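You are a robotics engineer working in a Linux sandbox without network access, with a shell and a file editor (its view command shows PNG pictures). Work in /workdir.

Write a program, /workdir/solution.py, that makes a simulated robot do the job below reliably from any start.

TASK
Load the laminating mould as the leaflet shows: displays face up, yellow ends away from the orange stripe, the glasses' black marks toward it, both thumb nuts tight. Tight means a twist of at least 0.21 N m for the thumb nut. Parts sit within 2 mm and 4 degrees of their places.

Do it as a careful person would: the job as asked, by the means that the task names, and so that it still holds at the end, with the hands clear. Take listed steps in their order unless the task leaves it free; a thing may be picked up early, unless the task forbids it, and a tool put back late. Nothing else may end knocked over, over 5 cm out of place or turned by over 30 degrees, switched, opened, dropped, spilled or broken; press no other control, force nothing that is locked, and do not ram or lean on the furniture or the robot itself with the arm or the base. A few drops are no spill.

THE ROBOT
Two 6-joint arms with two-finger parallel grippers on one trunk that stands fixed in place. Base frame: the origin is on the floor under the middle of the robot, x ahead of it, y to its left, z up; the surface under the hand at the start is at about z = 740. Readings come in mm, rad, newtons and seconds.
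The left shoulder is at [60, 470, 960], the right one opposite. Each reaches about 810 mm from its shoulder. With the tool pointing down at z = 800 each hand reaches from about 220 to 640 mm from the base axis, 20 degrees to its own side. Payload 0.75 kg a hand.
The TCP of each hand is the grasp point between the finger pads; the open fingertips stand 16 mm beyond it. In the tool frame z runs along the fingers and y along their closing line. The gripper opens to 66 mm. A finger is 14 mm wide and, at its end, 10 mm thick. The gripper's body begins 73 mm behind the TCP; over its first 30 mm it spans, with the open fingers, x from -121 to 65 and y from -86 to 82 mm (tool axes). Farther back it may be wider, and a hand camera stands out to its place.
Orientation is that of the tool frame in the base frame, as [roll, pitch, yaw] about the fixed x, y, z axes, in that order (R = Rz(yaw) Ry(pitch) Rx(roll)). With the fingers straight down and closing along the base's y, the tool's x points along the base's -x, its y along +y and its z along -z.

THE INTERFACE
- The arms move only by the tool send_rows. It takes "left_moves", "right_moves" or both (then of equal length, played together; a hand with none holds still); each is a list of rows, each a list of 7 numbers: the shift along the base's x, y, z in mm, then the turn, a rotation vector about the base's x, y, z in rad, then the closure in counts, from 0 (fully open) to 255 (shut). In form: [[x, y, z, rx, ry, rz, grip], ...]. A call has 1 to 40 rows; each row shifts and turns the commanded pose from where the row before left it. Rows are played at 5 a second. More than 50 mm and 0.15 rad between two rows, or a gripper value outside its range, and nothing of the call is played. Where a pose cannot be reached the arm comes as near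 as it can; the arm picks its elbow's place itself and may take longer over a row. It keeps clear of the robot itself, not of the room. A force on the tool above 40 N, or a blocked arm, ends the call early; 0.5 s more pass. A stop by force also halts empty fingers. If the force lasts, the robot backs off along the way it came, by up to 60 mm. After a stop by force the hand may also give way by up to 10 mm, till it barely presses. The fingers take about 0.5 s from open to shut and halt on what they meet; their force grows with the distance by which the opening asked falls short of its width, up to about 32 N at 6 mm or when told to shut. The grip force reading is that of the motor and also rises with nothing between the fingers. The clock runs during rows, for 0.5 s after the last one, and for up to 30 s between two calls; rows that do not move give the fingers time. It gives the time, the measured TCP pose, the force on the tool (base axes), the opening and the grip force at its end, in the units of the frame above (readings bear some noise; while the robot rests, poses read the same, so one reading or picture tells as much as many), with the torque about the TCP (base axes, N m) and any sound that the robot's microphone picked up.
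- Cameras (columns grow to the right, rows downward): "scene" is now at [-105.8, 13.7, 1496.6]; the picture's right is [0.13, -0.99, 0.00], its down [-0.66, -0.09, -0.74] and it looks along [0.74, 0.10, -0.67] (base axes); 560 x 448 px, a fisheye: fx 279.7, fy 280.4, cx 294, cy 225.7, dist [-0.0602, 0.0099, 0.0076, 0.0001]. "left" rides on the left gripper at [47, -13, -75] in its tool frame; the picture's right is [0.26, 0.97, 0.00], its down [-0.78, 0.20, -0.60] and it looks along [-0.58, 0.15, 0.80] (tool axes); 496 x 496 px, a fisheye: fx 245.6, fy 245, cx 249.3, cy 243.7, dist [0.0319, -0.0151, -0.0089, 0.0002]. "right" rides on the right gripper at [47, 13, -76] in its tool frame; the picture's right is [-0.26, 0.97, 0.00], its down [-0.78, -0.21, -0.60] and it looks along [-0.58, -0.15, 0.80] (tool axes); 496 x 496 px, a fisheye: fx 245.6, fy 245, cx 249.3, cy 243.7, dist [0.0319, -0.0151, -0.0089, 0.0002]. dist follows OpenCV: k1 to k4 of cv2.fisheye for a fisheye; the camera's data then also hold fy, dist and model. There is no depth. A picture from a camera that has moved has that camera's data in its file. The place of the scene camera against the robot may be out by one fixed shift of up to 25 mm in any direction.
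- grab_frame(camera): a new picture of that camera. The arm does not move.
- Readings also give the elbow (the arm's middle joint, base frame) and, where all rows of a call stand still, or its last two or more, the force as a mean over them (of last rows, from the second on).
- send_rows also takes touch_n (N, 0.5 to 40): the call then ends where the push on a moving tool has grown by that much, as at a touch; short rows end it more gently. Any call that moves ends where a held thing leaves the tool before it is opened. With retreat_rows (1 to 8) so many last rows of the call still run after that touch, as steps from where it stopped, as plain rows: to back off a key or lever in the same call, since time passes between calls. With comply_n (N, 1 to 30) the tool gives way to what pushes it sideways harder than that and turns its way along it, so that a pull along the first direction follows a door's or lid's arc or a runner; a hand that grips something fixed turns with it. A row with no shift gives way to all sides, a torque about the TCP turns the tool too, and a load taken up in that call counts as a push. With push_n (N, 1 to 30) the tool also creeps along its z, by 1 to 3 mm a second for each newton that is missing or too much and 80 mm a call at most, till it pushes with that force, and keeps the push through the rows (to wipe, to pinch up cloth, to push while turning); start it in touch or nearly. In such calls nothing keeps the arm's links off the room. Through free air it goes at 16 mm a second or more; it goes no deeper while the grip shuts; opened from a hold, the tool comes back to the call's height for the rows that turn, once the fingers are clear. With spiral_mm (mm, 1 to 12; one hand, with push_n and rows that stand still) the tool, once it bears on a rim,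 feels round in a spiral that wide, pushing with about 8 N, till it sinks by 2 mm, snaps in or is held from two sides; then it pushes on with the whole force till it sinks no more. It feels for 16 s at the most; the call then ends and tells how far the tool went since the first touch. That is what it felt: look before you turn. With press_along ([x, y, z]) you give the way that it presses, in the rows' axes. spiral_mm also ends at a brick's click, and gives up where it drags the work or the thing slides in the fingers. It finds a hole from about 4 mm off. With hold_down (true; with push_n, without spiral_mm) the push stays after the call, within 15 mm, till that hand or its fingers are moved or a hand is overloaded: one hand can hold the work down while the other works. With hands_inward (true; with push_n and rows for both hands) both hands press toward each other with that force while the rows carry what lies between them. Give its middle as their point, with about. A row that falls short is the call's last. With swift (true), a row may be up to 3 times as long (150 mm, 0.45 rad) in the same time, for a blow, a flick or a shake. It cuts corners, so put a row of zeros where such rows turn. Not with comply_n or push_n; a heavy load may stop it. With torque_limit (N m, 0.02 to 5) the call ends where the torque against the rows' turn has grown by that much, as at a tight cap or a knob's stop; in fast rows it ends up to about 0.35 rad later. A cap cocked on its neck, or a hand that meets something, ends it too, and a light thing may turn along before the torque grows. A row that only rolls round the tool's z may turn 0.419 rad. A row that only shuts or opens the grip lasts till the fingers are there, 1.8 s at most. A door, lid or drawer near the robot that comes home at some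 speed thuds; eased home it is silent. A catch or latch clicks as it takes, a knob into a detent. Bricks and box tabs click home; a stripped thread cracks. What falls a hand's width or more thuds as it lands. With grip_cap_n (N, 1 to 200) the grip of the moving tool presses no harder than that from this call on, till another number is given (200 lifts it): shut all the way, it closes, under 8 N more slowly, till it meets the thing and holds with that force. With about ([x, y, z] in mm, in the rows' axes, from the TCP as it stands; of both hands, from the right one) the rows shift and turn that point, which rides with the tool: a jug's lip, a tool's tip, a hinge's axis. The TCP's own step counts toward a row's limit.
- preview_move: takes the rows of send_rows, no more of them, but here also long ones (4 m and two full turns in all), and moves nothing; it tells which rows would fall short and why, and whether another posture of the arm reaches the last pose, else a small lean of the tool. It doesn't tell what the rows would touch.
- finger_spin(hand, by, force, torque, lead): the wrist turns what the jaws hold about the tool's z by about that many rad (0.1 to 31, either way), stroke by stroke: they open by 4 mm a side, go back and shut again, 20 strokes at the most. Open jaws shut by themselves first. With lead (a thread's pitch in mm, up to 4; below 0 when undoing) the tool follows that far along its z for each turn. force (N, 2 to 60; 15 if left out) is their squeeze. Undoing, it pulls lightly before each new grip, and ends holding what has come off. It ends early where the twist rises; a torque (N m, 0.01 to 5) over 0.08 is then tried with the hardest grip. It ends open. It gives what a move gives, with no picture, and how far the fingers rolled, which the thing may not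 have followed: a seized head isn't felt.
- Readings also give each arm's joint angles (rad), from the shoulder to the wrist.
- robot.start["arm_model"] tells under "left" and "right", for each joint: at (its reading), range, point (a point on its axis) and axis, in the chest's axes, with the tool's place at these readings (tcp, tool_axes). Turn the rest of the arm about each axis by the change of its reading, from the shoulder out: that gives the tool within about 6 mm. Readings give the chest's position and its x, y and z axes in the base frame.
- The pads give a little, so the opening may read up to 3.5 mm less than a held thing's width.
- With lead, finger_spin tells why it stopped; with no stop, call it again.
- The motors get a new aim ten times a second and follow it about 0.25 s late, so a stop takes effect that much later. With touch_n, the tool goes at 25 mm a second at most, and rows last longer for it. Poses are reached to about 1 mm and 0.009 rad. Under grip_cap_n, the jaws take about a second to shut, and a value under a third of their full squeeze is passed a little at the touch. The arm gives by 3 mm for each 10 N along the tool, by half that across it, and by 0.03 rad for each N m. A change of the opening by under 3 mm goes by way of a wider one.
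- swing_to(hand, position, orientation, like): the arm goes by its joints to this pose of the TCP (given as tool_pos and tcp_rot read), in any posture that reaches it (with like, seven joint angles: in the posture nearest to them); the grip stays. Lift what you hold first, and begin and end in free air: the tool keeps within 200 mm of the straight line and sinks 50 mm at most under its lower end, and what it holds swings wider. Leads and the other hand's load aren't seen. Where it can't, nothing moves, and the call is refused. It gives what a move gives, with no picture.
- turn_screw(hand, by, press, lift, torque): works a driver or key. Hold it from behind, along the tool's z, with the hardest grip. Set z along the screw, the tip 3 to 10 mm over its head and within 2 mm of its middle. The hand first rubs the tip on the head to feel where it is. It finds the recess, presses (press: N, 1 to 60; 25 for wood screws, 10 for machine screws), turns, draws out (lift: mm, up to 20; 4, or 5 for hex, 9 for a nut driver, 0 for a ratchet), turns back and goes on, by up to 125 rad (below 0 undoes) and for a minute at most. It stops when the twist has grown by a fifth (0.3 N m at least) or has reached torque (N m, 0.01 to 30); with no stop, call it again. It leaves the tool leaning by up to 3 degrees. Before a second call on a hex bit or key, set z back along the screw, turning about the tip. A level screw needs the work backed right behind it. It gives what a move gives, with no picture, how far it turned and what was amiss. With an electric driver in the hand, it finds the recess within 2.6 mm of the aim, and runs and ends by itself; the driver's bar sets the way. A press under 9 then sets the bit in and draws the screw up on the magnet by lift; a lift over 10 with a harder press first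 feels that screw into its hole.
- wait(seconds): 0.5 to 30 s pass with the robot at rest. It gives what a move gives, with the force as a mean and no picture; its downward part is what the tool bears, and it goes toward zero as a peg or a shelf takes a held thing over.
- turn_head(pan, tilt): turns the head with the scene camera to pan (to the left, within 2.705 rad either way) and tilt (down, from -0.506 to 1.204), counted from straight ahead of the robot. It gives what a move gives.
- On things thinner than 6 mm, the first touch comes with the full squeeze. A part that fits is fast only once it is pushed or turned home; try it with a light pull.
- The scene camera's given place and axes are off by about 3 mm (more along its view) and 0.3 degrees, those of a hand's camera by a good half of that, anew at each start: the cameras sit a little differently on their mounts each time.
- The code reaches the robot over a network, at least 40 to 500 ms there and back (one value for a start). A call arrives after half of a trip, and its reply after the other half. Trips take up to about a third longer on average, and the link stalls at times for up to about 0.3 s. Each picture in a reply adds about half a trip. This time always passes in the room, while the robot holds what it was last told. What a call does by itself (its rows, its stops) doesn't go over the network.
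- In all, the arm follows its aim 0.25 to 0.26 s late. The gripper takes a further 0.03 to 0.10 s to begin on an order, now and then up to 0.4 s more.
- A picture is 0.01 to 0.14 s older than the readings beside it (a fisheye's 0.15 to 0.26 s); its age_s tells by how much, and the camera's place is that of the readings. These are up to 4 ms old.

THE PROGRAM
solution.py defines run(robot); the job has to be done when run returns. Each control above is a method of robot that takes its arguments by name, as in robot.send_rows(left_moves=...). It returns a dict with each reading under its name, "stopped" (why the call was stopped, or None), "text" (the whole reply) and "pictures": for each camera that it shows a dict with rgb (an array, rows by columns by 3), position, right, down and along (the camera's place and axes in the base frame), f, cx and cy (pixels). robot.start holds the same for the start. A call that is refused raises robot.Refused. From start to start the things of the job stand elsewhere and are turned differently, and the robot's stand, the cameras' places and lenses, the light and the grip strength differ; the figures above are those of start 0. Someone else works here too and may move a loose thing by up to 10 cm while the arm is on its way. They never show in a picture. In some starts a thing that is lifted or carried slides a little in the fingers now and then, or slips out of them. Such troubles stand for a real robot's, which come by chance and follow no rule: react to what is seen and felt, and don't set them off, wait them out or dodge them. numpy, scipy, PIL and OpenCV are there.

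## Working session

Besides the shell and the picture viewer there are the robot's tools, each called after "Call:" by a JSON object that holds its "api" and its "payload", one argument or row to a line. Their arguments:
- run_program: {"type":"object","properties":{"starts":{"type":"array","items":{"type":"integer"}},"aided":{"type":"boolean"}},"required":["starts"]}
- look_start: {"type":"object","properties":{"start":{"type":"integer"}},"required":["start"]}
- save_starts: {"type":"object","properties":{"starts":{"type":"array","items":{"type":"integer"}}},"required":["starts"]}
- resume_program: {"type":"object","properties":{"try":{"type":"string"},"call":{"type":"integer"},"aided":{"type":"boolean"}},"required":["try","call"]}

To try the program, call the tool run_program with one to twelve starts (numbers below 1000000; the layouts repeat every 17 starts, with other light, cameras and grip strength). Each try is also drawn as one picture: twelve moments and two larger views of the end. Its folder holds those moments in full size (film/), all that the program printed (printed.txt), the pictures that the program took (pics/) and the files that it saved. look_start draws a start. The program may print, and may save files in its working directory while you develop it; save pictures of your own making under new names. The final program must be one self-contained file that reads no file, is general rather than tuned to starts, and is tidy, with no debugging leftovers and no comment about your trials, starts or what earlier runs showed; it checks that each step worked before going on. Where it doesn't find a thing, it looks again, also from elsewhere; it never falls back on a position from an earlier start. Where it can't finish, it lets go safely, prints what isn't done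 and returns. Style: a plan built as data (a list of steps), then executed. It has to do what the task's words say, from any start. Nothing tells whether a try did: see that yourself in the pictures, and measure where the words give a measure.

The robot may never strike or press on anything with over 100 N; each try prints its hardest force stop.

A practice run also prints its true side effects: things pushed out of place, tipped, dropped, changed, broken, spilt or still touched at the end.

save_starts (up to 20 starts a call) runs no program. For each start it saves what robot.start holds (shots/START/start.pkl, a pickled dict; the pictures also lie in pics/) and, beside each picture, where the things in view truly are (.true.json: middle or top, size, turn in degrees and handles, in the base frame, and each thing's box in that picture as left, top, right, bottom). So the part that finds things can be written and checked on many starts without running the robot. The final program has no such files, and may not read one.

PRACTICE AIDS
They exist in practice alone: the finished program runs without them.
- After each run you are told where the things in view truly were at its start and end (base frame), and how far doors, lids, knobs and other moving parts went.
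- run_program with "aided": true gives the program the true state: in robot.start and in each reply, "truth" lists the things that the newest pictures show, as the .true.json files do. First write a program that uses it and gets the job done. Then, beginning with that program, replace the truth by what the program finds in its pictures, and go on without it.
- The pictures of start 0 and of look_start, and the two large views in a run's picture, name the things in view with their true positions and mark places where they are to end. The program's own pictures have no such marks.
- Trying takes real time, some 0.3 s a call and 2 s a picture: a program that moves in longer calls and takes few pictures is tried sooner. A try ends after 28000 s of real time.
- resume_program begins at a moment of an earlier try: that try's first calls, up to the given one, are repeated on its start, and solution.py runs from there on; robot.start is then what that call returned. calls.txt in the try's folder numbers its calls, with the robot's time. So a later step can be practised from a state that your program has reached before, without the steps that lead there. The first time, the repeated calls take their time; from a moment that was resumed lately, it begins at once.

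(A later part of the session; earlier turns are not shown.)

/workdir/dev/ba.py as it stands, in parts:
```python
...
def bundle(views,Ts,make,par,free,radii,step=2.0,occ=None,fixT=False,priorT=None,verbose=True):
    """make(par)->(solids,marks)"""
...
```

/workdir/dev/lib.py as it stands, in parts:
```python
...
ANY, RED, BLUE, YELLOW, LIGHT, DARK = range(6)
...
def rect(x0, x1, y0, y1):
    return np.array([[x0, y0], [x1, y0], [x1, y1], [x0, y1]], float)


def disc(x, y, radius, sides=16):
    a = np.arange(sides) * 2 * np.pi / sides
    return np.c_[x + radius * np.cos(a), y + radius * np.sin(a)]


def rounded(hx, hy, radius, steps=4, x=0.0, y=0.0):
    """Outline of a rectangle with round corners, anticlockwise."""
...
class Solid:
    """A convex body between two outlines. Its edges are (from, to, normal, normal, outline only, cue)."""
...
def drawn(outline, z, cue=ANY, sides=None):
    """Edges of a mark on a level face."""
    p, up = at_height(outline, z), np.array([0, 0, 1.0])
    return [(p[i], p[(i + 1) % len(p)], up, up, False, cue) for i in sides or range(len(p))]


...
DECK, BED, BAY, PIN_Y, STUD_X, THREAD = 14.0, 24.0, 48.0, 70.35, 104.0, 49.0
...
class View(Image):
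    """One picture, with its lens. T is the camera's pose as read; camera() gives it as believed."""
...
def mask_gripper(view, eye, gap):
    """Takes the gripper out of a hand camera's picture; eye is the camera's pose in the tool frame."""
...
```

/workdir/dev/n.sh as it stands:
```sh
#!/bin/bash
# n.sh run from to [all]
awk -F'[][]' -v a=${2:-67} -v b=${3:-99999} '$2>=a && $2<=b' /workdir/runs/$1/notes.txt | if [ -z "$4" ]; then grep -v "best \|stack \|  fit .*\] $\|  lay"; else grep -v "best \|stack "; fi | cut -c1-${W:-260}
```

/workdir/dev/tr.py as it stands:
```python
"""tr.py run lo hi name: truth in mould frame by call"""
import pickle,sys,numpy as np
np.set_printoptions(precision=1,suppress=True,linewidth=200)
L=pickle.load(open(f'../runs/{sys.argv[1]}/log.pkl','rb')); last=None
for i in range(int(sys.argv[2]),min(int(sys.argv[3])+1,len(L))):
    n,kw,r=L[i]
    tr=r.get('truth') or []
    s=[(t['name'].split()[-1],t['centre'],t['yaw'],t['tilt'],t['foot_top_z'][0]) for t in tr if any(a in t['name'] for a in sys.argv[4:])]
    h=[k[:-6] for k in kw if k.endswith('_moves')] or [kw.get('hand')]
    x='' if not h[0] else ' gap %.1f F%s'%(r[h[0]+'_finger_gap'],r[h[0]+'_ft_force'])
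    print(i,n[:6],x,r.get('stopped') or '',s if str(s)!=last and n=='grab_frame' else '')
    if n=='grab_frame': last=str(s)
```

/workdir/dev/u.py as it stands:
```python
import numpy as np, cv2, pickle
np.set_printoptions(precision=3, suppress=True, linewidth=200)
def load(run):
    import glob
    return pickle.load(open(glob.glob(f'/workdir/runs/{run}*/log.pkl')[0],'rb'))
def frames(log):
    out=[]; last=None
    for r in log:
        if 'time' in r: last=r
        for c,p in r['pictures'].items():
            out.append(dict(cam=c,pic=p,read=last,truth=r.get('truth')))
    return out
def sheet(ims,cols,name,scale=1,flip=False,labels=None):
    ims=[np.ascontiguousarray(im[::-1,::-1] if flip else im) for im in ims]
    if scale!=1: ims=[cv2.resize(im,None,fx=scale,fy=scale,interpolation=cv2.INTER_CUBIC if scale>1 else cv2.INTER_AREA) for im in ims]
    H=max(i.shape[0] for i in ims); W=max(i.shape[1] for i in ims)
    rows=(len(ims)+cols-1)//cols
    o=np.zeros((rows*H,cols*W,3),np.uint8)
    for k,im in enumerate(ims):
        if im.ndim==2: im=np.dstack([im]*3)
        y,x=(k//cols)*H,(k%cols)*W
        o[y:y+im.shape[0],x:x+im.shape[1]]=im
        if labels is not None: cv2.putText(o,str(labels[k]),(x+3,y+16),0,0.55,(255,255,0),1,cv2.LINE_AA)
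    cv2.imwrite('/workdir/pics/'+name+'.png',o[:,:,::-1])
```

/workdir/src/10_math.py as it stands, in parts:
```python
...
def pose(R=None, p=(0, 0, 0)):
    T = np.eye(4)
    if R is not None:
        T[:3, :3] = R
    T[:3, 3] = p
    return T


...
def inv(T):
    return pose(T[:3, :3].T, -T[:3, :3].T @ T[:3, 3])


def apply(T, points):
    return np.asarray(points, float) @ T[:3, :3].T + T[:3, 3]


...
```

```bash
cd /workdir; dev/n.sh 016_start9 | grep -v "settled\|down\|closed 1\|lowered\|BAD" | cut -c1-170 | sed 's/  */ /g' | awk 'NR>28' | grep -v "MOVE.*[LR] \|MOVE.*H " 
```

```text
[161] off [-0.02 -0.5 0.48 -0.14 0.08 0.03] 0.52 0.29 0.66
[164] off [ 0.26 -0.3 -0.93 0.33 -0.27 -0.22] 0.63 -1.40 -0.46
[167] MOVE pad(579,274,8.0)L* 0.1/0.4 l0.15 p0,-6,1 =(323,-20,24)
[174] closed 57.60 9.50 [-2.27 0.52 5.71 -0.18 -0.31 0.02]
[176] in hand 57.60 [-0.32 -0.99 4.08 -0.37 -0.01 -0.09] 0.00
[181] off [0.54 0.18 1.1 0.07 0.29 0.02] 0.59 0.89 1.31
[184] off [ 0.75 -1.65 -1.3 0.25 -0.13 -0.01] 1.82 -1.63 -0.97
[187] MOVE dis(492,-44,12.6)R* 2.5/2.9 l0.30 p0,-6,2 =(322,-20,28)
[193] closed 57.80 8.10 [-0.09 -1.65 0.85 0.41 0.1 0.27]
[195] in hand 57.40 [-0.01 0.55 1.54 -0.15 0.61 -0.26] 5.81
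[200] off [-0.39 0. 0.53 -0.14 0.1 0.01] 0.40 0.34 0.73
[203] off [-0.42 -0. -0.31 -0.73 -0.55 0.08] 0.50 -1.32 0.71
[206] MOVE gla(512,34,13.3)L* 0.8/2.9 l-0.30 p0,-16,2 >(488,185,10)
[213] closed 57.40 9.50 [ 0.26 -1.61 2.6 0.15 0.04 -0.16]
[215] in hand 57.40 [ 0.22 1.09 2.36 0.08 -0.01 -0.07] 6.23
[219] off [ 1.14 0.43 -0.02 -0.03 -0.44 -0.07] 1.29 -0.27 0.23
[224] MOVE dis(564,-2,9.4)L* 2.3/3.4 l-0.60 p0,-14,3 =(322,75,28)
[230] closed 57.60 9.30 [ 0.3 -1.01 1.24 -0.06 -0.36 0.31]
[232] in hand 57.60 [-0.4 -0.27 1.64 -0.03 -0.22 -0.21] 4.49
[237] off [ 0.25 1.09 -0.25 1.73 -0.32 -0.17] 1.23 -2.27 1.76
[240] off [ 0. 1.18 1.49 1.75 -0.74 -0.19] 1.32 -0.72 3.70
[240] TROUBLE the display is not seated
[242] MOVE dis(323,75,29.9)L* 0.0/0.0 p0,0,0 =(322,75,28)
[246] closed 57.70 9.10 [ 0.18 0.75 3.56 -0.25 -0.02 0.05]
[248] in hand 57.70 [-0.46 -0.45 1.57 -2.26 0.64 -0. ] 5.74
[252] off [ 0.41 1.02 4.65 -0.21 -0.94 -0. ] 1.10 3.97 5.33
[257] off [ 1.98 1.74 5.58 0.13 -0.76 -0.13] 2.77 5.07 6.09
[262] off [ 0.62 1.77 1.71 2.95 -0.32 0. ] 1.96 -1.64 5.07
[267] off [ 2.11 2.13 5.59 -0.07 -0.9 -0.01] 3.01 5.07 6.11
[270] off [ 1.67 1.41 4. -0.05 -1.83 -0.05] 2.25 3.04 4.97
[275] off [ 0.84 1.33 1.1 -0.05 -0.74 0.18] 1.75 0.68 1.52
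[278] off [ 0.14 0.77 -0.5 -0.59 0.4 -0.36] 1.07 -1.30 0.31
[280] MOVE gla(483,139,11.1)L* 0.0/0.1 p0,0,0 =(322,75,30)
[285] closed 57.10 9.10 [ 0.49 -0.63 3.38 0.18 0.18 -0.23]
[287] in hand 57.10 [-0.26 0.72 3.01 0.35 0.66 0.15] 6.60
[292] off [ 0.41 0.63 -0.23 -0.18 -0.33 0.14] 0.89 -0.57 0.12
[295] off [0.65 0.6 1.31 0.07 0.61 0. ] 0.89 0.93 1.68
[297] MOVE gla(515,-51,11.3)L* 1.1/1.7 l-0.45 p0,-3,3 =(322,-20,30)
[302] closed 57.60 8.50 [-0.19 0.46 3.07 0.18 -0.36 0.12]
[304] in hand 57.60 [-0.35 -1.88 2.44 0.71 0.41 -0.06] 5.34
[310] off [ 1.26 0.94 1.49 0.27 -0.28 -0.14] 1.73 1.07 1.90
[313] off [-0.24 -0.46 1.49 0.15 -0.28 -0.21] 0.73 1.20 1.78
[315] MOVE pla(322,319,-0.4)L* 0.0/0.2 p0,0,17 =(322,27,31)
[322] in hand 19.60 [ 0.32 -1.37 0.98 -0.38 0.1 0.06] 0.00
[329] off [-0.48 1.02 -0.65 0.28 0.19 -0.14] 1.42 -1.35 0.04
[333] off [-0.87 -0.07 -1.82 0.32 -0.02 -0.2 ] 1.20 -2.21 -1.43
[336] MOVE nut(393,-306,-0.3)R* 0.0/0.2 p0,0,6 =(323,-76,49)
[343] closed 29.30 13.60 [-0.32 0.81 1.22 -0.3 -0.09 -0.31]
[345] in hand 29.30 [ 0.26 -0.16 -0.53 -0.11 0.22 -0.26] 0.00
[351] off [-0.44 0.21 -0.02 -0.02 -0.15 -0.31] 0.57 -0.06 0.01
[352] on stud [103.73 -0.28 47.99] [-0.2, -0.9, 4.7] [-0.97 0.61 1.53 -0.02 0.98 1.59]
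[353] rolled 4.54 4.54 [105.72 0.16 69.17] 29.30 [-0.7, -0.6, 2.7] [-0.1, 0.04, 0.07] None
[360] closed 27.40 [103.71 0.45 71.57] [0.5, 1.9, 1.0] [0.11, 0.14, 0.02]
[361] rolled 5.59 10.13 [103.71 -0.51 69.51] 27.40 [0.9, 2.0, -0.2] [0.04, 0.11, 0.08] None
[366] closed 27.10 [103.85 -1.17 70.91] [3.6, 4.7, -0.1] [-0.1, 0.12, 0.03]
[367] rolled 5.59 15.72 [104.24 -1.45 70.16] 27.00 [1.3, 1.6, -1.2] [0.1, -0.11, 0.08] None
[374] closed 27.20 [102.8 0.23 70.52] [1.8, -0.2, -0.4] [0.08, -0.12, 0.0]
[375] rolled 5.59 21.31 [102.85 0.03 69.4 ] 27.20 [1.0, 1.2, -0.4] [-0.05, 0.12, 0.08] None
[382] closed 27.30 [103.42 -0.27 67.37] [-0.7, -0.7, -0.1] [0.15, -0.13, -0.03]
[383] rolled 5.59 26.90 [103.41 0.14 66.89] 27.30 [1.9, 1.5, 0.3] [-0.11, -0.01, 0.06] None
[390] closed 27.90 [102.92 0.12 67.75] [0.1, 1.0, 0.5] [-0.02, 0.13, -0.01]
[392] rolled 5.60 32.50 [102.91 0.27 66.28] 27.30 [0.9, 2.8, 0.4] [0.1, 0.24, 0.07] None
[399] closed 27.10 [102.82 1.13 64.85] [0.3, -0.5, -0.3] [0.11, 0.05, -0.03]
[401] rolled 5.60 38.10 [103.07 0.56 64.35] 27.10 [2.4, 3.2, -0.1] [-0.07, 0.27, 0.05] None
[408] closed 27.90 [104.01 0.32 62.95] [1.8, 2.8, -0.9] [-0.04, 0.16, -0.02]
[409] !! send_rows stopped in row 23 (right hand): the torque grew by the amount asked; the commanded pose is now the measured one []
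[409] rolled 1.55 39.65 [103.31 0.39 63.15] 27.30 [-0.2, 0.8, 0.5] [-0.12, 0.27, -0.13] stopped in row 23 (right hand): the torque grew by the amount asked; the comman
[414] off [ 0.26 0.86 -2.57 1.27 1.08 -4.47] 1.93 -2.97 -2.17
[416] MOVE nut(620,-110,-0.4)R* 0.6/2.8 l-0.60 p5,0,9 >(351,-6,43)
[423] closed 29.50 13.60 [-1.36 0.68 -1.23 -0.03 -0.29 -0.13]
[425] in hand 29.00 [ 1.41 -0.26 -3.04 -0.39 -0.29 0.53] 0.00
[430] off [ 0.4 0.4 -0.5 0.31 -0.07 0.62] 0.69 -0.58 -0.42
[437] MOVE nut(306,-14,42.9)L* 0.0/0.1 p0,0,6 =(322,133,49)
[443] closed 29.60 13.70 [ 0.1 -0.01 -0.96 -0.18 -0.17 0.1 ]
[445] in hand 29.60 [-0.85 -0.49 -3.04 -0.15 1.58 0. ] 0.00
[451] off [ 0.13 0.16 2.82 -0.25 0.2 -0.11] 0.26 2.74 2.90
[452] on stud [-104.03 -0.2 51.82] [-1.9, 2.4, 8.0] [ 0.9 0.47 1.75 0.06 0.89 -0.12]
[453] rolled 2.82 2.82 [-101.23 1.56 74.55] 29.50 [1.1, -2.2, 1.9] [0.01, -0.14, 0.07] None
[458] closed 27.40 [-104.35 0.85 71.61] [0.6, -1.0, 2.7] [0.04, 0.15, -0.04]
[459] rolled 5.58 8.41 [-103.83 1.05 71.19] 27.40 [0.0, 0.3, 0.9] [-0.13, 0.13, 0.06] None
[466] closed 27.10 [-105.49 -0.74 68.35] [0.0, 0.8, -0.9] [-0.01, 0.01, -0.02]
[467] rolled 5.59 14.00 [-105.61 -4.67 67.34] 27.10 [-3.4, 2.6, 0.4] [0.09, -0.11, 0.14] None
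[473] closed 28.00 [-103.06 0.9 68.32] [0.9, -1.9, 0.2] [-0.09, 0.14, -0.01]
[474] rolled 5.59 19.59 [-103.73 1.17 67.86] 27.00 [1.2, 0.0, -2.1] [0.02, -0.1, 0.07] None
[480] closed 27.00 [-104.22 -0.19 67.5 ] [1.2, -1.3, 0.5] [0.03, 0.28, 0.01]
[481] rolled 5.58 25.17 [-104.2 -1.87 66.69] 27.00 [0.6, -2.2, 0.1] [-0.05, -0.01, 0.12] None
[488] closed 27.10 [-104.64 -0.15 66.29] [1.4, -2.3, 0.1] [0.02, 0.03, -0.01]
[490] rolled 5.59 30.76 [-104.43 -1.46 65.1 ] 27.10 [1.8, -1.6, -0.1] [0.35, -0.08, 0.08] None
[496] closed 27.50 [-105.41 -0.52 64.12] [0.3, -1.5, -0.4] [-0.05, -0.03, -0.03]
[498] rolled 5.58 36.34 [-105.87 -5.21 63.85] 27.00 [-0.7, -0.3, -0.2] [0.33, -0.06, 0.07] None
[505] closed 27.40 [-105.42 -0.16 61.46] [-0.6, 1.1, 0.2] [-0.27, 0.13, -0.04]
[507] rolled 5.58 41.92 [-104.51 -1.01 60.61] 27.30 [0.8, -1.3, 0.6] [-0.09, -0.14, 0.1] None
[513] closed 27.90 [-103.56 0.43 63.25] [0.3, 0.3, -0.2] [-0.15, 0.08, -0.06]
[515] !! send_rows stopped in row 12 (left hand): the torque grew by the amount asked; the commanded pose is now the measured one []
[515] rolled 3.57 45.49 [-103.68 0.76 62.87] 27.00 [0.1, 0.6, -0.2] [-0.06, -0.05, -0.29] stopped in row 12 (left hand): the torque grew by the amount asked; the com
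[520] off [-0.82 0.18 -2.87 1.91 1.84 2.13] 1.19 -3.51 -2.23
[522] END cpu 98.28
```

View /workdir/runs/016_start9/film.png

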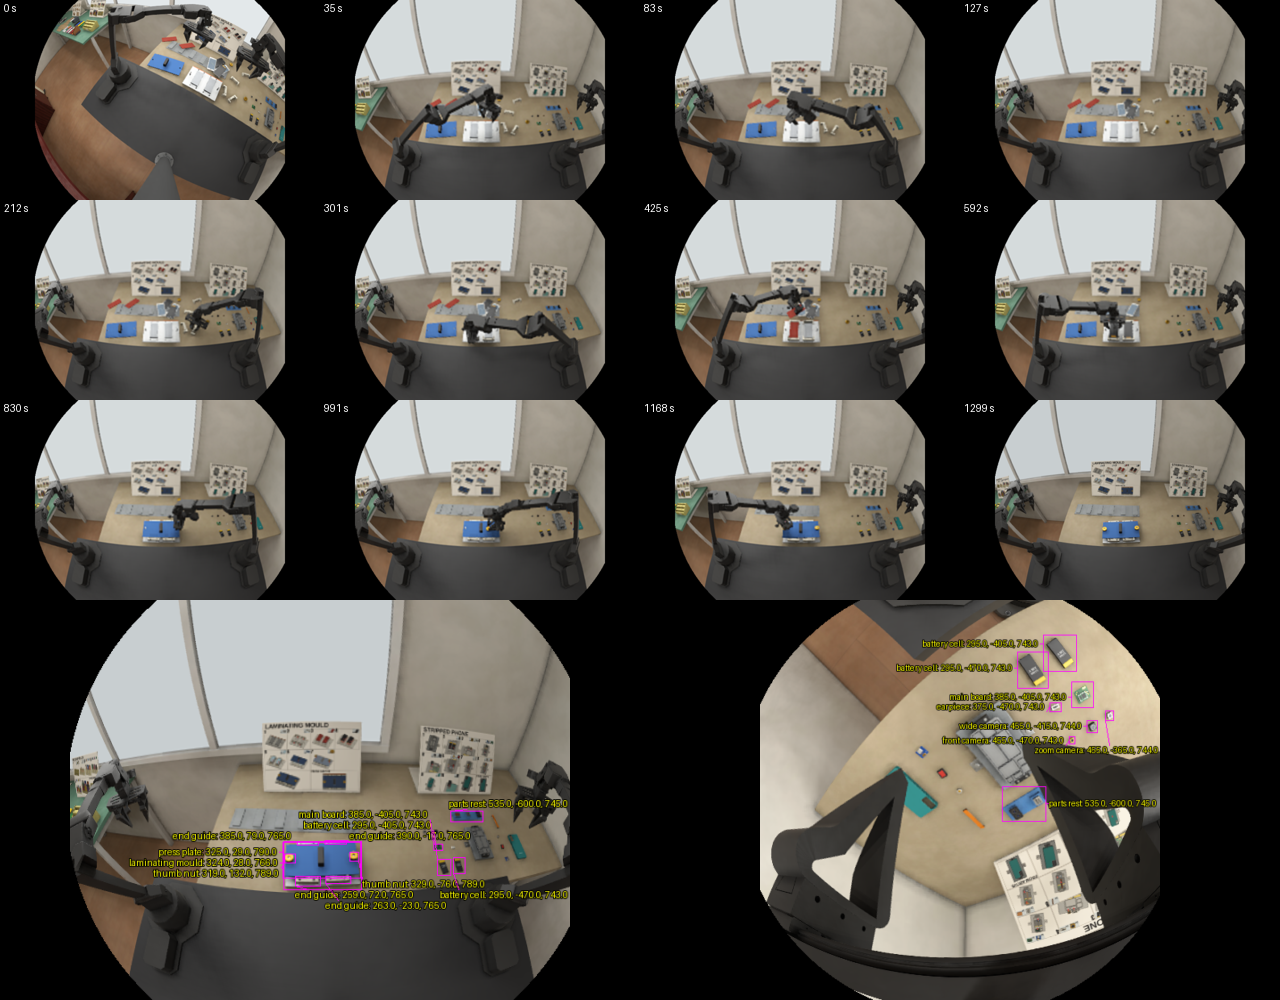

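```bash
cd /workdir; cp solution.py dev/sol_016.py; cat > solution.py <<'E'
import numpy as np
from scipy.spatial.transform import Rotation as Ro
def run(robot):
    r=robot.start; h='right'
    z=Ro.from_euler('xyz',r[h+'_tcp_rot']).as_matrix()[:,2]; q0=r[h+'_joint angles'][6]; c=0; f=open('notes.txt','w')
    def go(a,n,**kw):
        nonlocal c; c+=a
        r=robot.send_rows(right_moves=[[0,0,0,*(z*a/n),255]]*n+[[0,0,0,0,0,0,255]]*2,**kw)
        nut=[t for t in r.get('truth',[]) if 'nut' in t['name']]
        print('%.2f %.3f'%(c,r[h+'_joint angles'][6]-q0),r[h+'_moment'],r[h+'_finger_gap'],r['stopped'],[l for l in r['text'].split('\n') if 'sound' in l or 'heard' in l],file=f,flush=True)
        return r
    go(0.6,8)
    for k in range(40):
        r=go(0.06,1)
        if abs(r[h+'_moment'][2])>0.55: break
    print(robot.grab_frame(camera='right')['truth'],file=f)
    for k in range(10): go(-0.03,1)
    for k in range(30): go(0.06,1)
    print(robot.grab_frame(camera='right')['truth'],file=f)
E
dev/n.sh 016_start14 380 | grep -v "settled\|down\|closed 1\|lowered" | cut -c1-170 | sed 's/  */ /g' | head -30
```

```text
[382] MOVE pla(353,200,-0.4)L* 0.3/1.2 l0.45 p0,6,20 =(367,-76,31)
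[389] in hand 19.80 [ 0.06 1.73 -0.97 0.03 0. 0.2 ] 0.00
[389] MOVE pla(351,201,30.4)LH 0.0/0.8 l0.45 p0,4,21 =(367,-75,31)
[395] off [ 1.77 -0.71 2.2 -0.04 -0.04 -0.13] 2.14 2.07 2.34
[399] off [-0.42 -0.73 -1.43 -0.14 0.01 -0.17] 1.23 -1.60 -1.27
[399] MOVE nut(363,-288,-0.3)R 0.0/0.1 p0,0,6 =(366,-179,49)
[402] MOVE nut(364,-288,-0.4)R* 0.0/0.1 p0,0,6 =(366,-179,49)
[408] closed 28.30 13.90 [-0.42 0.24 -0.68 -0.07 -0.08 -0.37]
[410] in hand 28.30 [ 0.11 -0.17 -1.59 0.75 0.54 0.05] 0.00
[410] MOVE nut(365,-288,25.1)RH 0.0/0.1 l-0.01 p0,0,7 =(366,-179,49)
[412] fit mould share 0.39 sup 234 cost 17.14 [ 1.23 -0.84 -0.97 -0.15 -0.37 0.64] BAD
[412] fit mould share 0.38 sup 220 cost 2.30 [ 1.37 -1.25 -0.85 -0.17 -0.17 0.97] BAD
[412] TROUBLE the mould is not where it should be
[412] MOVE nut(369,-181,62.4)RH 0.0/0.0 r-0.02 p0,0,6 =(366,-179,49)
[418] off [-0.4 -0.65 2.86 -0.32 -0.51 0.19] 0.81 2.72 3.00
[419] on stud [103.45 0.8 51.86] [-3.5, -2.7, 6.8] [-0.76 0.46 1.8 0.01 0.84 1.33]
[420] rolled 4.28 4.28 [103.24 2.11 73.95] 27.40 [-1.7, -4.2, 5.4] [-0.03, -0.01, 0.1] None
[424] fit mould share 0.28 sup 86 cost 0.66 [-0.65 -0.66 -0.21 -0.01 0.01 -0.2 ] BAD
[424] fit thumb nut share 0.10 sup 41 cost 1.68 [ 0.56 -0.28 2.1 0.05 -0.09 10.95] BAD
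[427] closed 27.30 [103.4 -0.64 70.88] [-0.9, -1.1, -0.3] [0.01, -0.06, 0.03]
[428] rolled 5.59 9.87 [102.62 -2.33 72.96] 27.00 [-3.0, -2.6, 0.7] [0.07, 0.03, 0.04] None
[432] fit thumb nut share 0.09 sup 36 cost 0.72 [-0.19 -0.45 -0.43 0.14 0.21 -2.12] BAD
[435] closed 25.30 [94.85 -8.93 69.74] [-3.2, 4.7, 1.1] [0.18, 0.06, 0.08]
[436] !! send_rows stopped in row 6 (right hand): the held thing left the tool; the commanded pose is now the measured one []
[436] rolled 0.65 10.52 [102.91 1.58 70.88] 0.20 [0.8, 1.8, -0.2] [-0.04, 0.0, 0.0] stopped in row 6 (right hand): the held thing left the tool; the commanded pose is 
[441] fit thumb nut share 0.06 sup 16 cost 1.04 [-0.96 -1.28 0.69 0.23 -0.33 -0.59] BAD
[441] fit thumb nut share 0.11 sup 28 cost 2.50 [-0.05 7.04 1.7 0.9 3.48 -1.28] BAD
[443] fit thumb nut share 0.13 sup 34 cost 3.80 [-6.92 -6.14 -1.37 -0.01 3.16 -3.16] BAD
[443] fit thumb nut share 0.12 sup 31 cost 2.92 [-6.85 -6.13 0.15 1.34 4.48 8.29] BAD
[445] fit thumb nut share 0.23 sup 60 cost 27.14 [ -2.93 -35.46 5.64 -4.07 -8.38 5.06] BAD
```

Call:
{"api": "resume_program", "payload": {
  "try": "016_start9",
  "call": 408,
  "aided": true
}}

```text
start 9: the program ran to its end; ended at 1059 s after 83 calls; force stops 0; side effects: wm base is still touched; wm plate is still touched; picture: runs/017_start9/film.png
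truly, at the start (base frame, mm): laminating mould middle [330.0, 25.0, 766.0], turned -90.0 degrees; end guide middle [356.0, -130.0, 751.0], turned -167.0 degrees; end guide middle [614.0, -266.0, 751.0], turned -65.0 degrees; end guide middle [332.0, -204.0, 751.0], turned -34.0 degrees; end guide middle [488.0, -180.0, 751.0], turned -103.0 degrees; silicone pad middle [587.0, 439.0, 744.0], turned -142.0 degrees; silicone pad middle [588.0, 271.0, 751.0], turned -126.0 degrees; bare display middle [499.0, -49.0, 754.0], turned 75.0 degrees; bare display middle [571.0, -7.0, 752.0], turned -124.0 degrees; cover glass middle [521.0, -61.0, 752.0], turned -122.0 degrees; cover glass middle [519.0, 30.0, 754.0], turned 99.0 degrees; press plate middle [331.0, 316.0, 759.0], turned -81.0 degrees; thumb nut middle [627.0, -115.0, 748.0], turned 129.0 degrees; thumb nut middle [398.0, -309.0, 748.0], turned 85.0 degrees; sheet rest middle [522.0, 148.0, 745.0], turned -92.0 degrees; battery cell middle [295.0, -405.0, 743.0], turned -84.0 degrees
truly, at the end (base frame, mm): laminating mould middle [327.0, 2.0, 766.0], turned -90.0 degrees; end guide middle [263.0, 50.0, 765.0], turned 90.0 degrees; end guide middle [264.0, -46.0, 765.0], turned 90.0 degrees; end guide middle [380.0, -43.0, 770.0], turned -90.0 degrees; silicone pad middle [326.0, 50.0, 766.0], turned -90.0 degrees; silicone pad middle [332.0, 4.0, 773.0], turned -38.0 degrees; bare display middle [504.0, -44.0, 753.0], turned 87.0 degrees; bare display middle [569.0, -13.0, 751.0], turned -127.0 degrees; cover glass middle [521.0, -61.0, 752.0], turned -122.0 degrees; cover glass middle [331.0, 68.0, 775.0], turned -70.0 degrees; press plate middle [325.0, 1.0, 796.0], turned 90.0 degrees; thumb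 nut middle [392.0, -196.0, 748.0], turned -109.0 degrees; zoom camera middle [455.0, -365.0, 744.0], turned -90.0 degrees; sheet rest middle [522.0, 148.0, 745.0], turned -92.0 degrees; battery cell middle [295.0, -405.0, 743.0], turned -84.0 degrees; main board middle [385.0, -405.0, 743.0], turned -90.0 degrees
```

```bash
cd /workdir/dev; python tr.py 016_start14 410 433 nut mould | grep grab | cut -c1-200;  python v2.py 016_14:412,414,418,424 016_9:347,351,356,414 
```

```text
410 grab_f   [('mould', [369.0, -74.0, 766.0], -90.0, 0, 740.0), ('nut', [717.0, -263.0, 748.0], -143.0, 0, 740.0), ('nut', [368.0, -286.0, 775.0], -48.0, 0, 767.0)]
412 grab_f   [('mould', [369.0, -74.0, 766.0], -90.0, 0, 740.0), ('nut', [717.0, -263.0, 748.0], -143.0, 0, 740.0), ('nut', [373.0, -180.0, 812.0], 120.0, 2, 804.0)]
414 grab_f   [('mould', [369.0, -74.0, 766.0], -90.0, 0, 740.0), ('nut', [717.0, -263.0, 748.0], -143.0, 0, 740.0), ('nut', [369.0, -179.0, 810.0], 90.0, 0, 802.0)]
418 grab_f   [('mould', [369.0, -74.0, 766.0], -90.0, 0, 740.0), ('nut', [717.0, -263.0, 748.0], -143.0, 0, 740.0), ('nut', [371.0, -179.0, 801.0], 91.0, 2, 792.0)]
424 grab_f   [('mould', [369.0, -74.0, 766.0], -90.0, 0, 740.0), ('nut', [717.0, -263.0, 748.0], -143.0, 0, 740.0), ('nut', [378.0, -175.0, 795.0], -128.0, 56, 774.0)]
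432 grab_f   [('mould', [369.0, -74.0, 766.0], -90.0, 0, 740.0), ('nut', [717.0, -263.0, 748.0], -143.0, 0, 740.0), ('nut', [372.0, -170.0, 795.0], -72.0, 57, 774.0)]
```

View /workdir/pics/a.png

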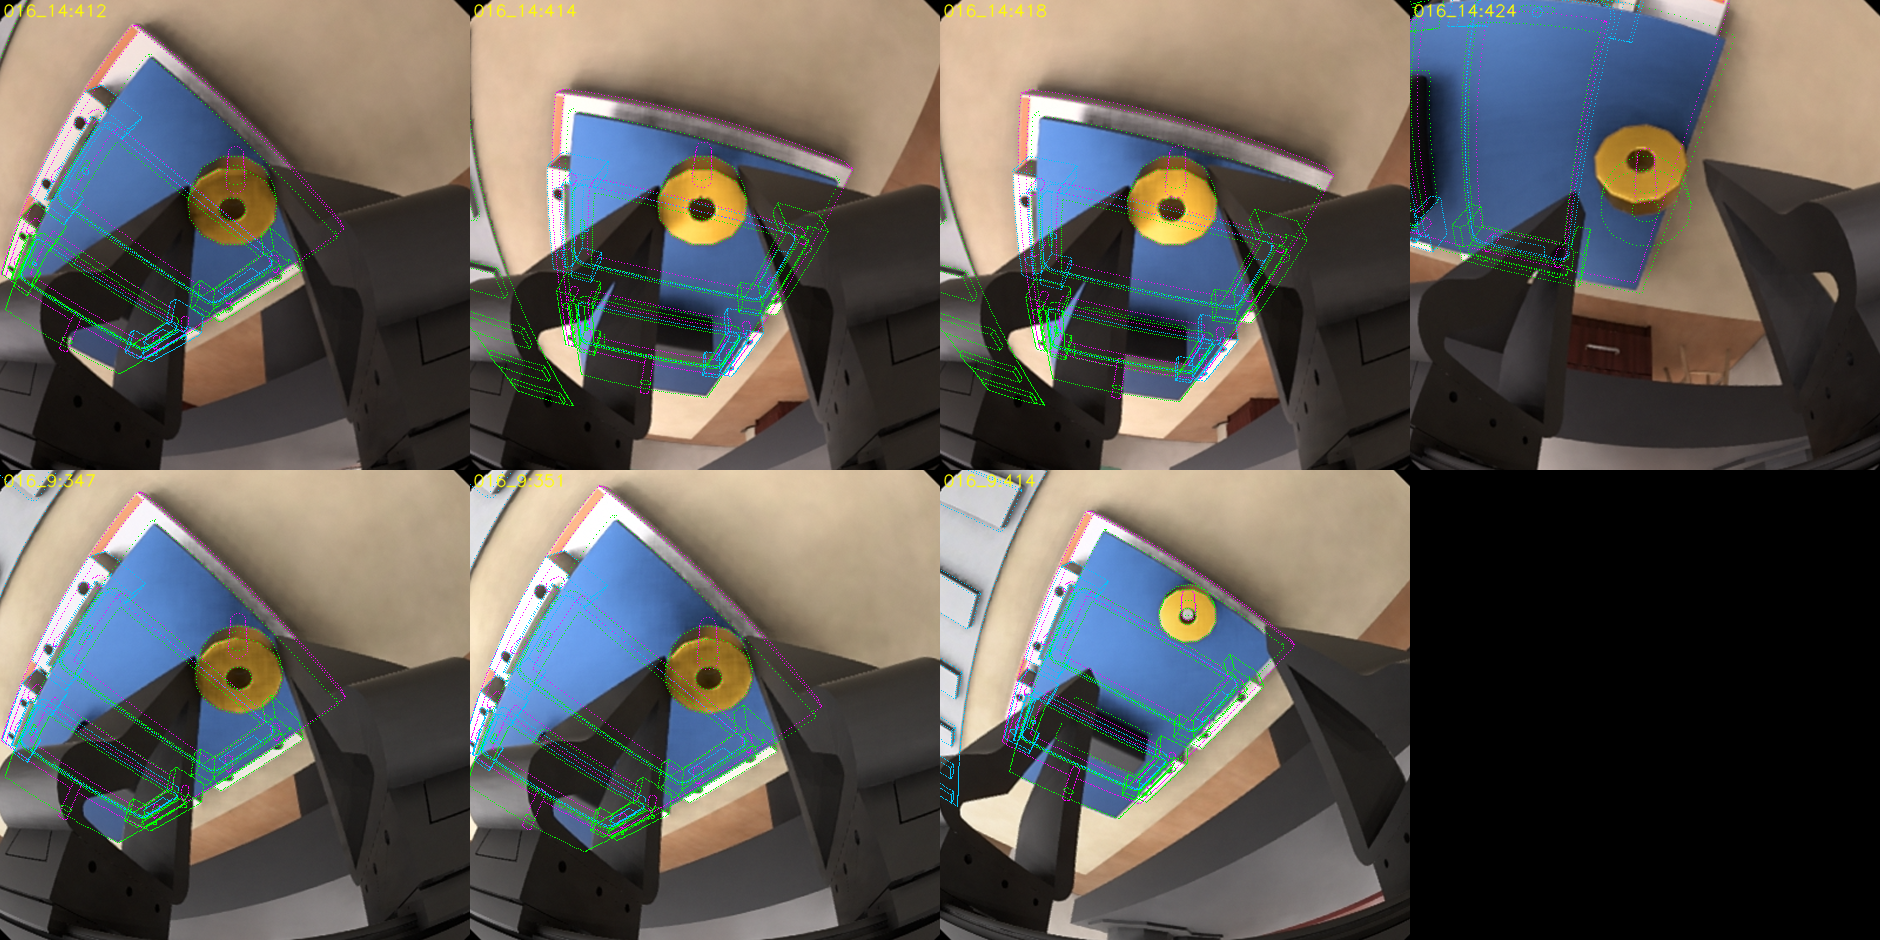

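```bash
cd /workdir/dev; sed -n 41,70p ba.py; cat > t34.py <<'E'
from ba import *
views=[];Ts=[];ref=[]
for run,calls in (('016_start9',(315,317,333)),('016_start14',(382,384,399)),('014_start11',(69,91,93)),('014_start1',(110,))):
    L=pickle.load(open(f'../runs/{run}/log.pkl','rb'))
    for i in range(calls[0]-1,calls[-1]+1):
        n,kw,r=L[i]
        if 'things' in r and 'truth' in r:
            last=[x[2] for x in L[:i] if 'time' in x[2]][-1]; h=kw['camera']; gap=last[h+'_finger_gap']
            v=View(r['pictures'][h]); Tt=pose(Rotation.from_euler('xyz',last[h+'_tcp_rot']).as_matrix(),last[h+'_tool_pos'])
            mask_gripper(v,inv(Tt)@v.T,gap); v.clear=cv2.erode(v.clear,np.ones((9,9),np.uint8))
            T=[T for k,T in r['things'] if k=='press plate'][0]; views.append(v); Ts.append(inv(r['cam'])@T); ref.append((run,i,r['cam'],[t['foot_top_z'] for t in r['truth'] if 'plate' in t['name']]))
def make(p):
    solids = [Solid(rect(-p['x'], p['x'], -p['y'], p['y']), p['b'], 12, cue=BLUE, edges="top side foot"),
              Solid(rounded(p['hx'], p['hy'], 2, 2), 12, p['h'], edges="rim foot", cue=DARK)]
    return solids, drawn(disc(-STUD_X, 0, p['r']), 12) + drawn(disc(STUD_X, 0, p['r']), 12)
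out=bundle(views,Ts,make,dict(x=118,y=62,b=6,hx=9.7,hy=31.8,h=37.8,r=4.84),['x','y','b','hx','hy','h','r'],[3,2,1.5,1.5])
for (run,i,cam,tr),T in zip(ref,out[1]): print(run,i,'top %.1f'%(apply(cam@T,[0,0,12])[2]-740),tr)
E
python t34.py
```

```text
                J=np.c_[np.array([(G*d[i]).sum(1) for d in dS]).reshape(nf,len(i)).T,G,np.cross(P,G)]
                ww=w/(1+(r/max(0.35,R/5))**2); idx=np.r_[np.arange(nf),nf+6*k+np.arange(6)]
                H[np.ix_(idx,idx)]+=J.T@(J*ww[:,None]); b[idx]+=J.T@(r*ww); rs.append(np.median(abs(r[w>0])))
                j=idx[nf:]; H[j,j]+=(1e9 if fixT else 1)*np.r_[[0.01]*3,[50]*3]
            d=np.linalg.solve(H,b)
            for f,x in zip(free,d): par[f]+=x
            Ts=[T@nudge(d[nf+6*k:nf+6*k+6]) for k,T in enumerate(Ts)]
    if verbose:
        sd=np.sqrt(np.diag(np.linalg.inv(H)))*0.5
        print({f:'%.2f(%.2f)'%(par[f],s) for f,s in zip(free,sd)}); print(np.round(rs,2))
    return Ts,par
def overlay(v,items,scale=2,crop=None,cols=((255,0,255),(0,255,0),(0,160,255),(255,128,0),(255,0,0),(0,0,255))):
    im=cv2.resize(v.rgb,None,fx=scale,fy=scale,interpolation=cv2.INTER_CUBIC); us=[]
    for k,(S,T) in enumerate(items):
        i=S.visible(inv(T)[:3,3]); u=v.project(apply(T,S.points[i])); u=u[v.shows(u)]; us.append(u)
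        for x,y in np.rint((u+0.5)*scale-0.5).astype(int): im[max(y,0):y+1+(scale>2),max(x,0):x+1+(scale>2)]=cols[k%len(cols)]
    if crop:
        c=(us[0].min(0)+us[0].max(0))/2 if len(us[0]) else np.array([248,248]); c=np.clip(c,crop/2,496-crop/2)
        x,y=((c-crop/2)*scale).astype(int); im=im[y:y+int(crop*scale),x:x+int(crop*scale)]
    return im
def ortho(v,T,x0,x1,y0,y1,z,res):
    X,Y=np.meshgrid(np.arange(x0,x1,res),np.arange(y1,y0,-res))
    u=v.project(apply(T,np.dstack([X,Y,X*0+z])))
    return cv2.remap(v.rgb,u.astype(np.float32),None,cv2.INTER_CUBIC)
def grid(im,x0,x1,y0,y1,res,d=10):
    im=im.copy()
    for x in np.arange(np.ceil(x0/d)*d,x1,d):
        for y in np.arange(np.ceil(y0/d)*d,y1,d):
            cv2.circle(im,(int(round((x-x0)/res)),int(round((y1-y)/res))),2 if x%50==0 and y%50==0 else 1,(255,0,0) if x%50==0 or y%50==0 else (0,200,0),-1)
    return im
{'x': '118.10(0.05)', 'y': '61.92(0.03)', 'b': '6.00(0.71)', 'hx': '9.59(0.02)', 'hy': '31.40(0.04)', 'h': '39.14(0.08)', 'r': '4.83(0.03)'}
[0.12 0.16 0.12 0.09 0.12 0.12 0.13 0.12 0.12 0.12 0.14 0.17 0.23 0.09 0.13 0.13 0.1  0.13 0.12 0.12]Traceback (most recent call last):
  File "/workdir/dev/t34.py", line 17, in <module>
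    for (run,i,cam,tr),T in zip(ref,out[1]): print(run,i,'top %.1f'%(apply(cam@T,[0,0,12])[2]-740),tr)
                                                                           ~~~^~
numpy._core._exceptions._UFuncNoLoopError: ufunc 'matmul' did not contain a loop with signature matching types (dtype('float64'), dtype('<U1')) -> None
```

```bash
cd /workdir && wc -l src/* && ls dev runs
```

```text
    92 src/10_math.py
   116 src/20_solids.py
   111 src/25_parts.py
   104 src/30_view.py
    43 src/32_fingers.py
   144 src/35_fit.py
    57 src/37_find.py
    88 src/40_linkage.py
   103 src/45_belief.py
   212 src/50_arm.py
    98 src/55_ground.py
   178 src/60_bench.py
   138 src/62_guess.py
    73 src/65_stock.py
   101 src/70_holds.py
   115 src/72_routes.py
    89 src/74_shoves.py
   240 src/80_handling.py
   118 src/85_job.py
  2220 total
dev:
aid.py
ba.py
build.py
cache.py
cmp.py
e1.py
e2.py
e3.py
e4.py
e5.py
e6.py
head.py
kin.py
layouts.py
lib.py
n.sh
o
o2
prof
reach.py
rec.py
replay.py
sol_016.py
sv.py
t1.pkl
t1.py
t10.pkl
t10.py
t11.py
t12.py
t13.py
t14.py
t15.py
t16.py
t17.py
t18.py
t19.py
t2.py
t20.py
t21.py
t22.py
t23.py
t24.py
t25.py
t26.py
t27.py
t28.py
t29.py
t3.py
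t30.py
t31.py
t32.py
t33.py
t34.py
t4.pkl
t4.py
t5.py
t6.py
t7.py
t8.py
t9.py
tr.py
u.py
v.py
v2.py

runs:
002_start1
003_start1
004_start1
005_start1
006_start1
006_start2
006_start3
006_start4
007_start1
007_start5
008_start0
008_start1
008_start14
009_start14
010_start0
010_start1
010_start14
011_start0
011_start15
011_start6
011_start9
012_start1
012_start10
012_start11
012_start12
012_start13
012_start16
012_start2
012_start3
012_start4
012_start5
012_start7
012_start8
013_start1
013_start11
013_start5
014_start1
014_start11
014_start5
015_start1
015_start11
015_start14
015_start9
016_start1
016_start11
016_start14
016_start9
017_start9
```

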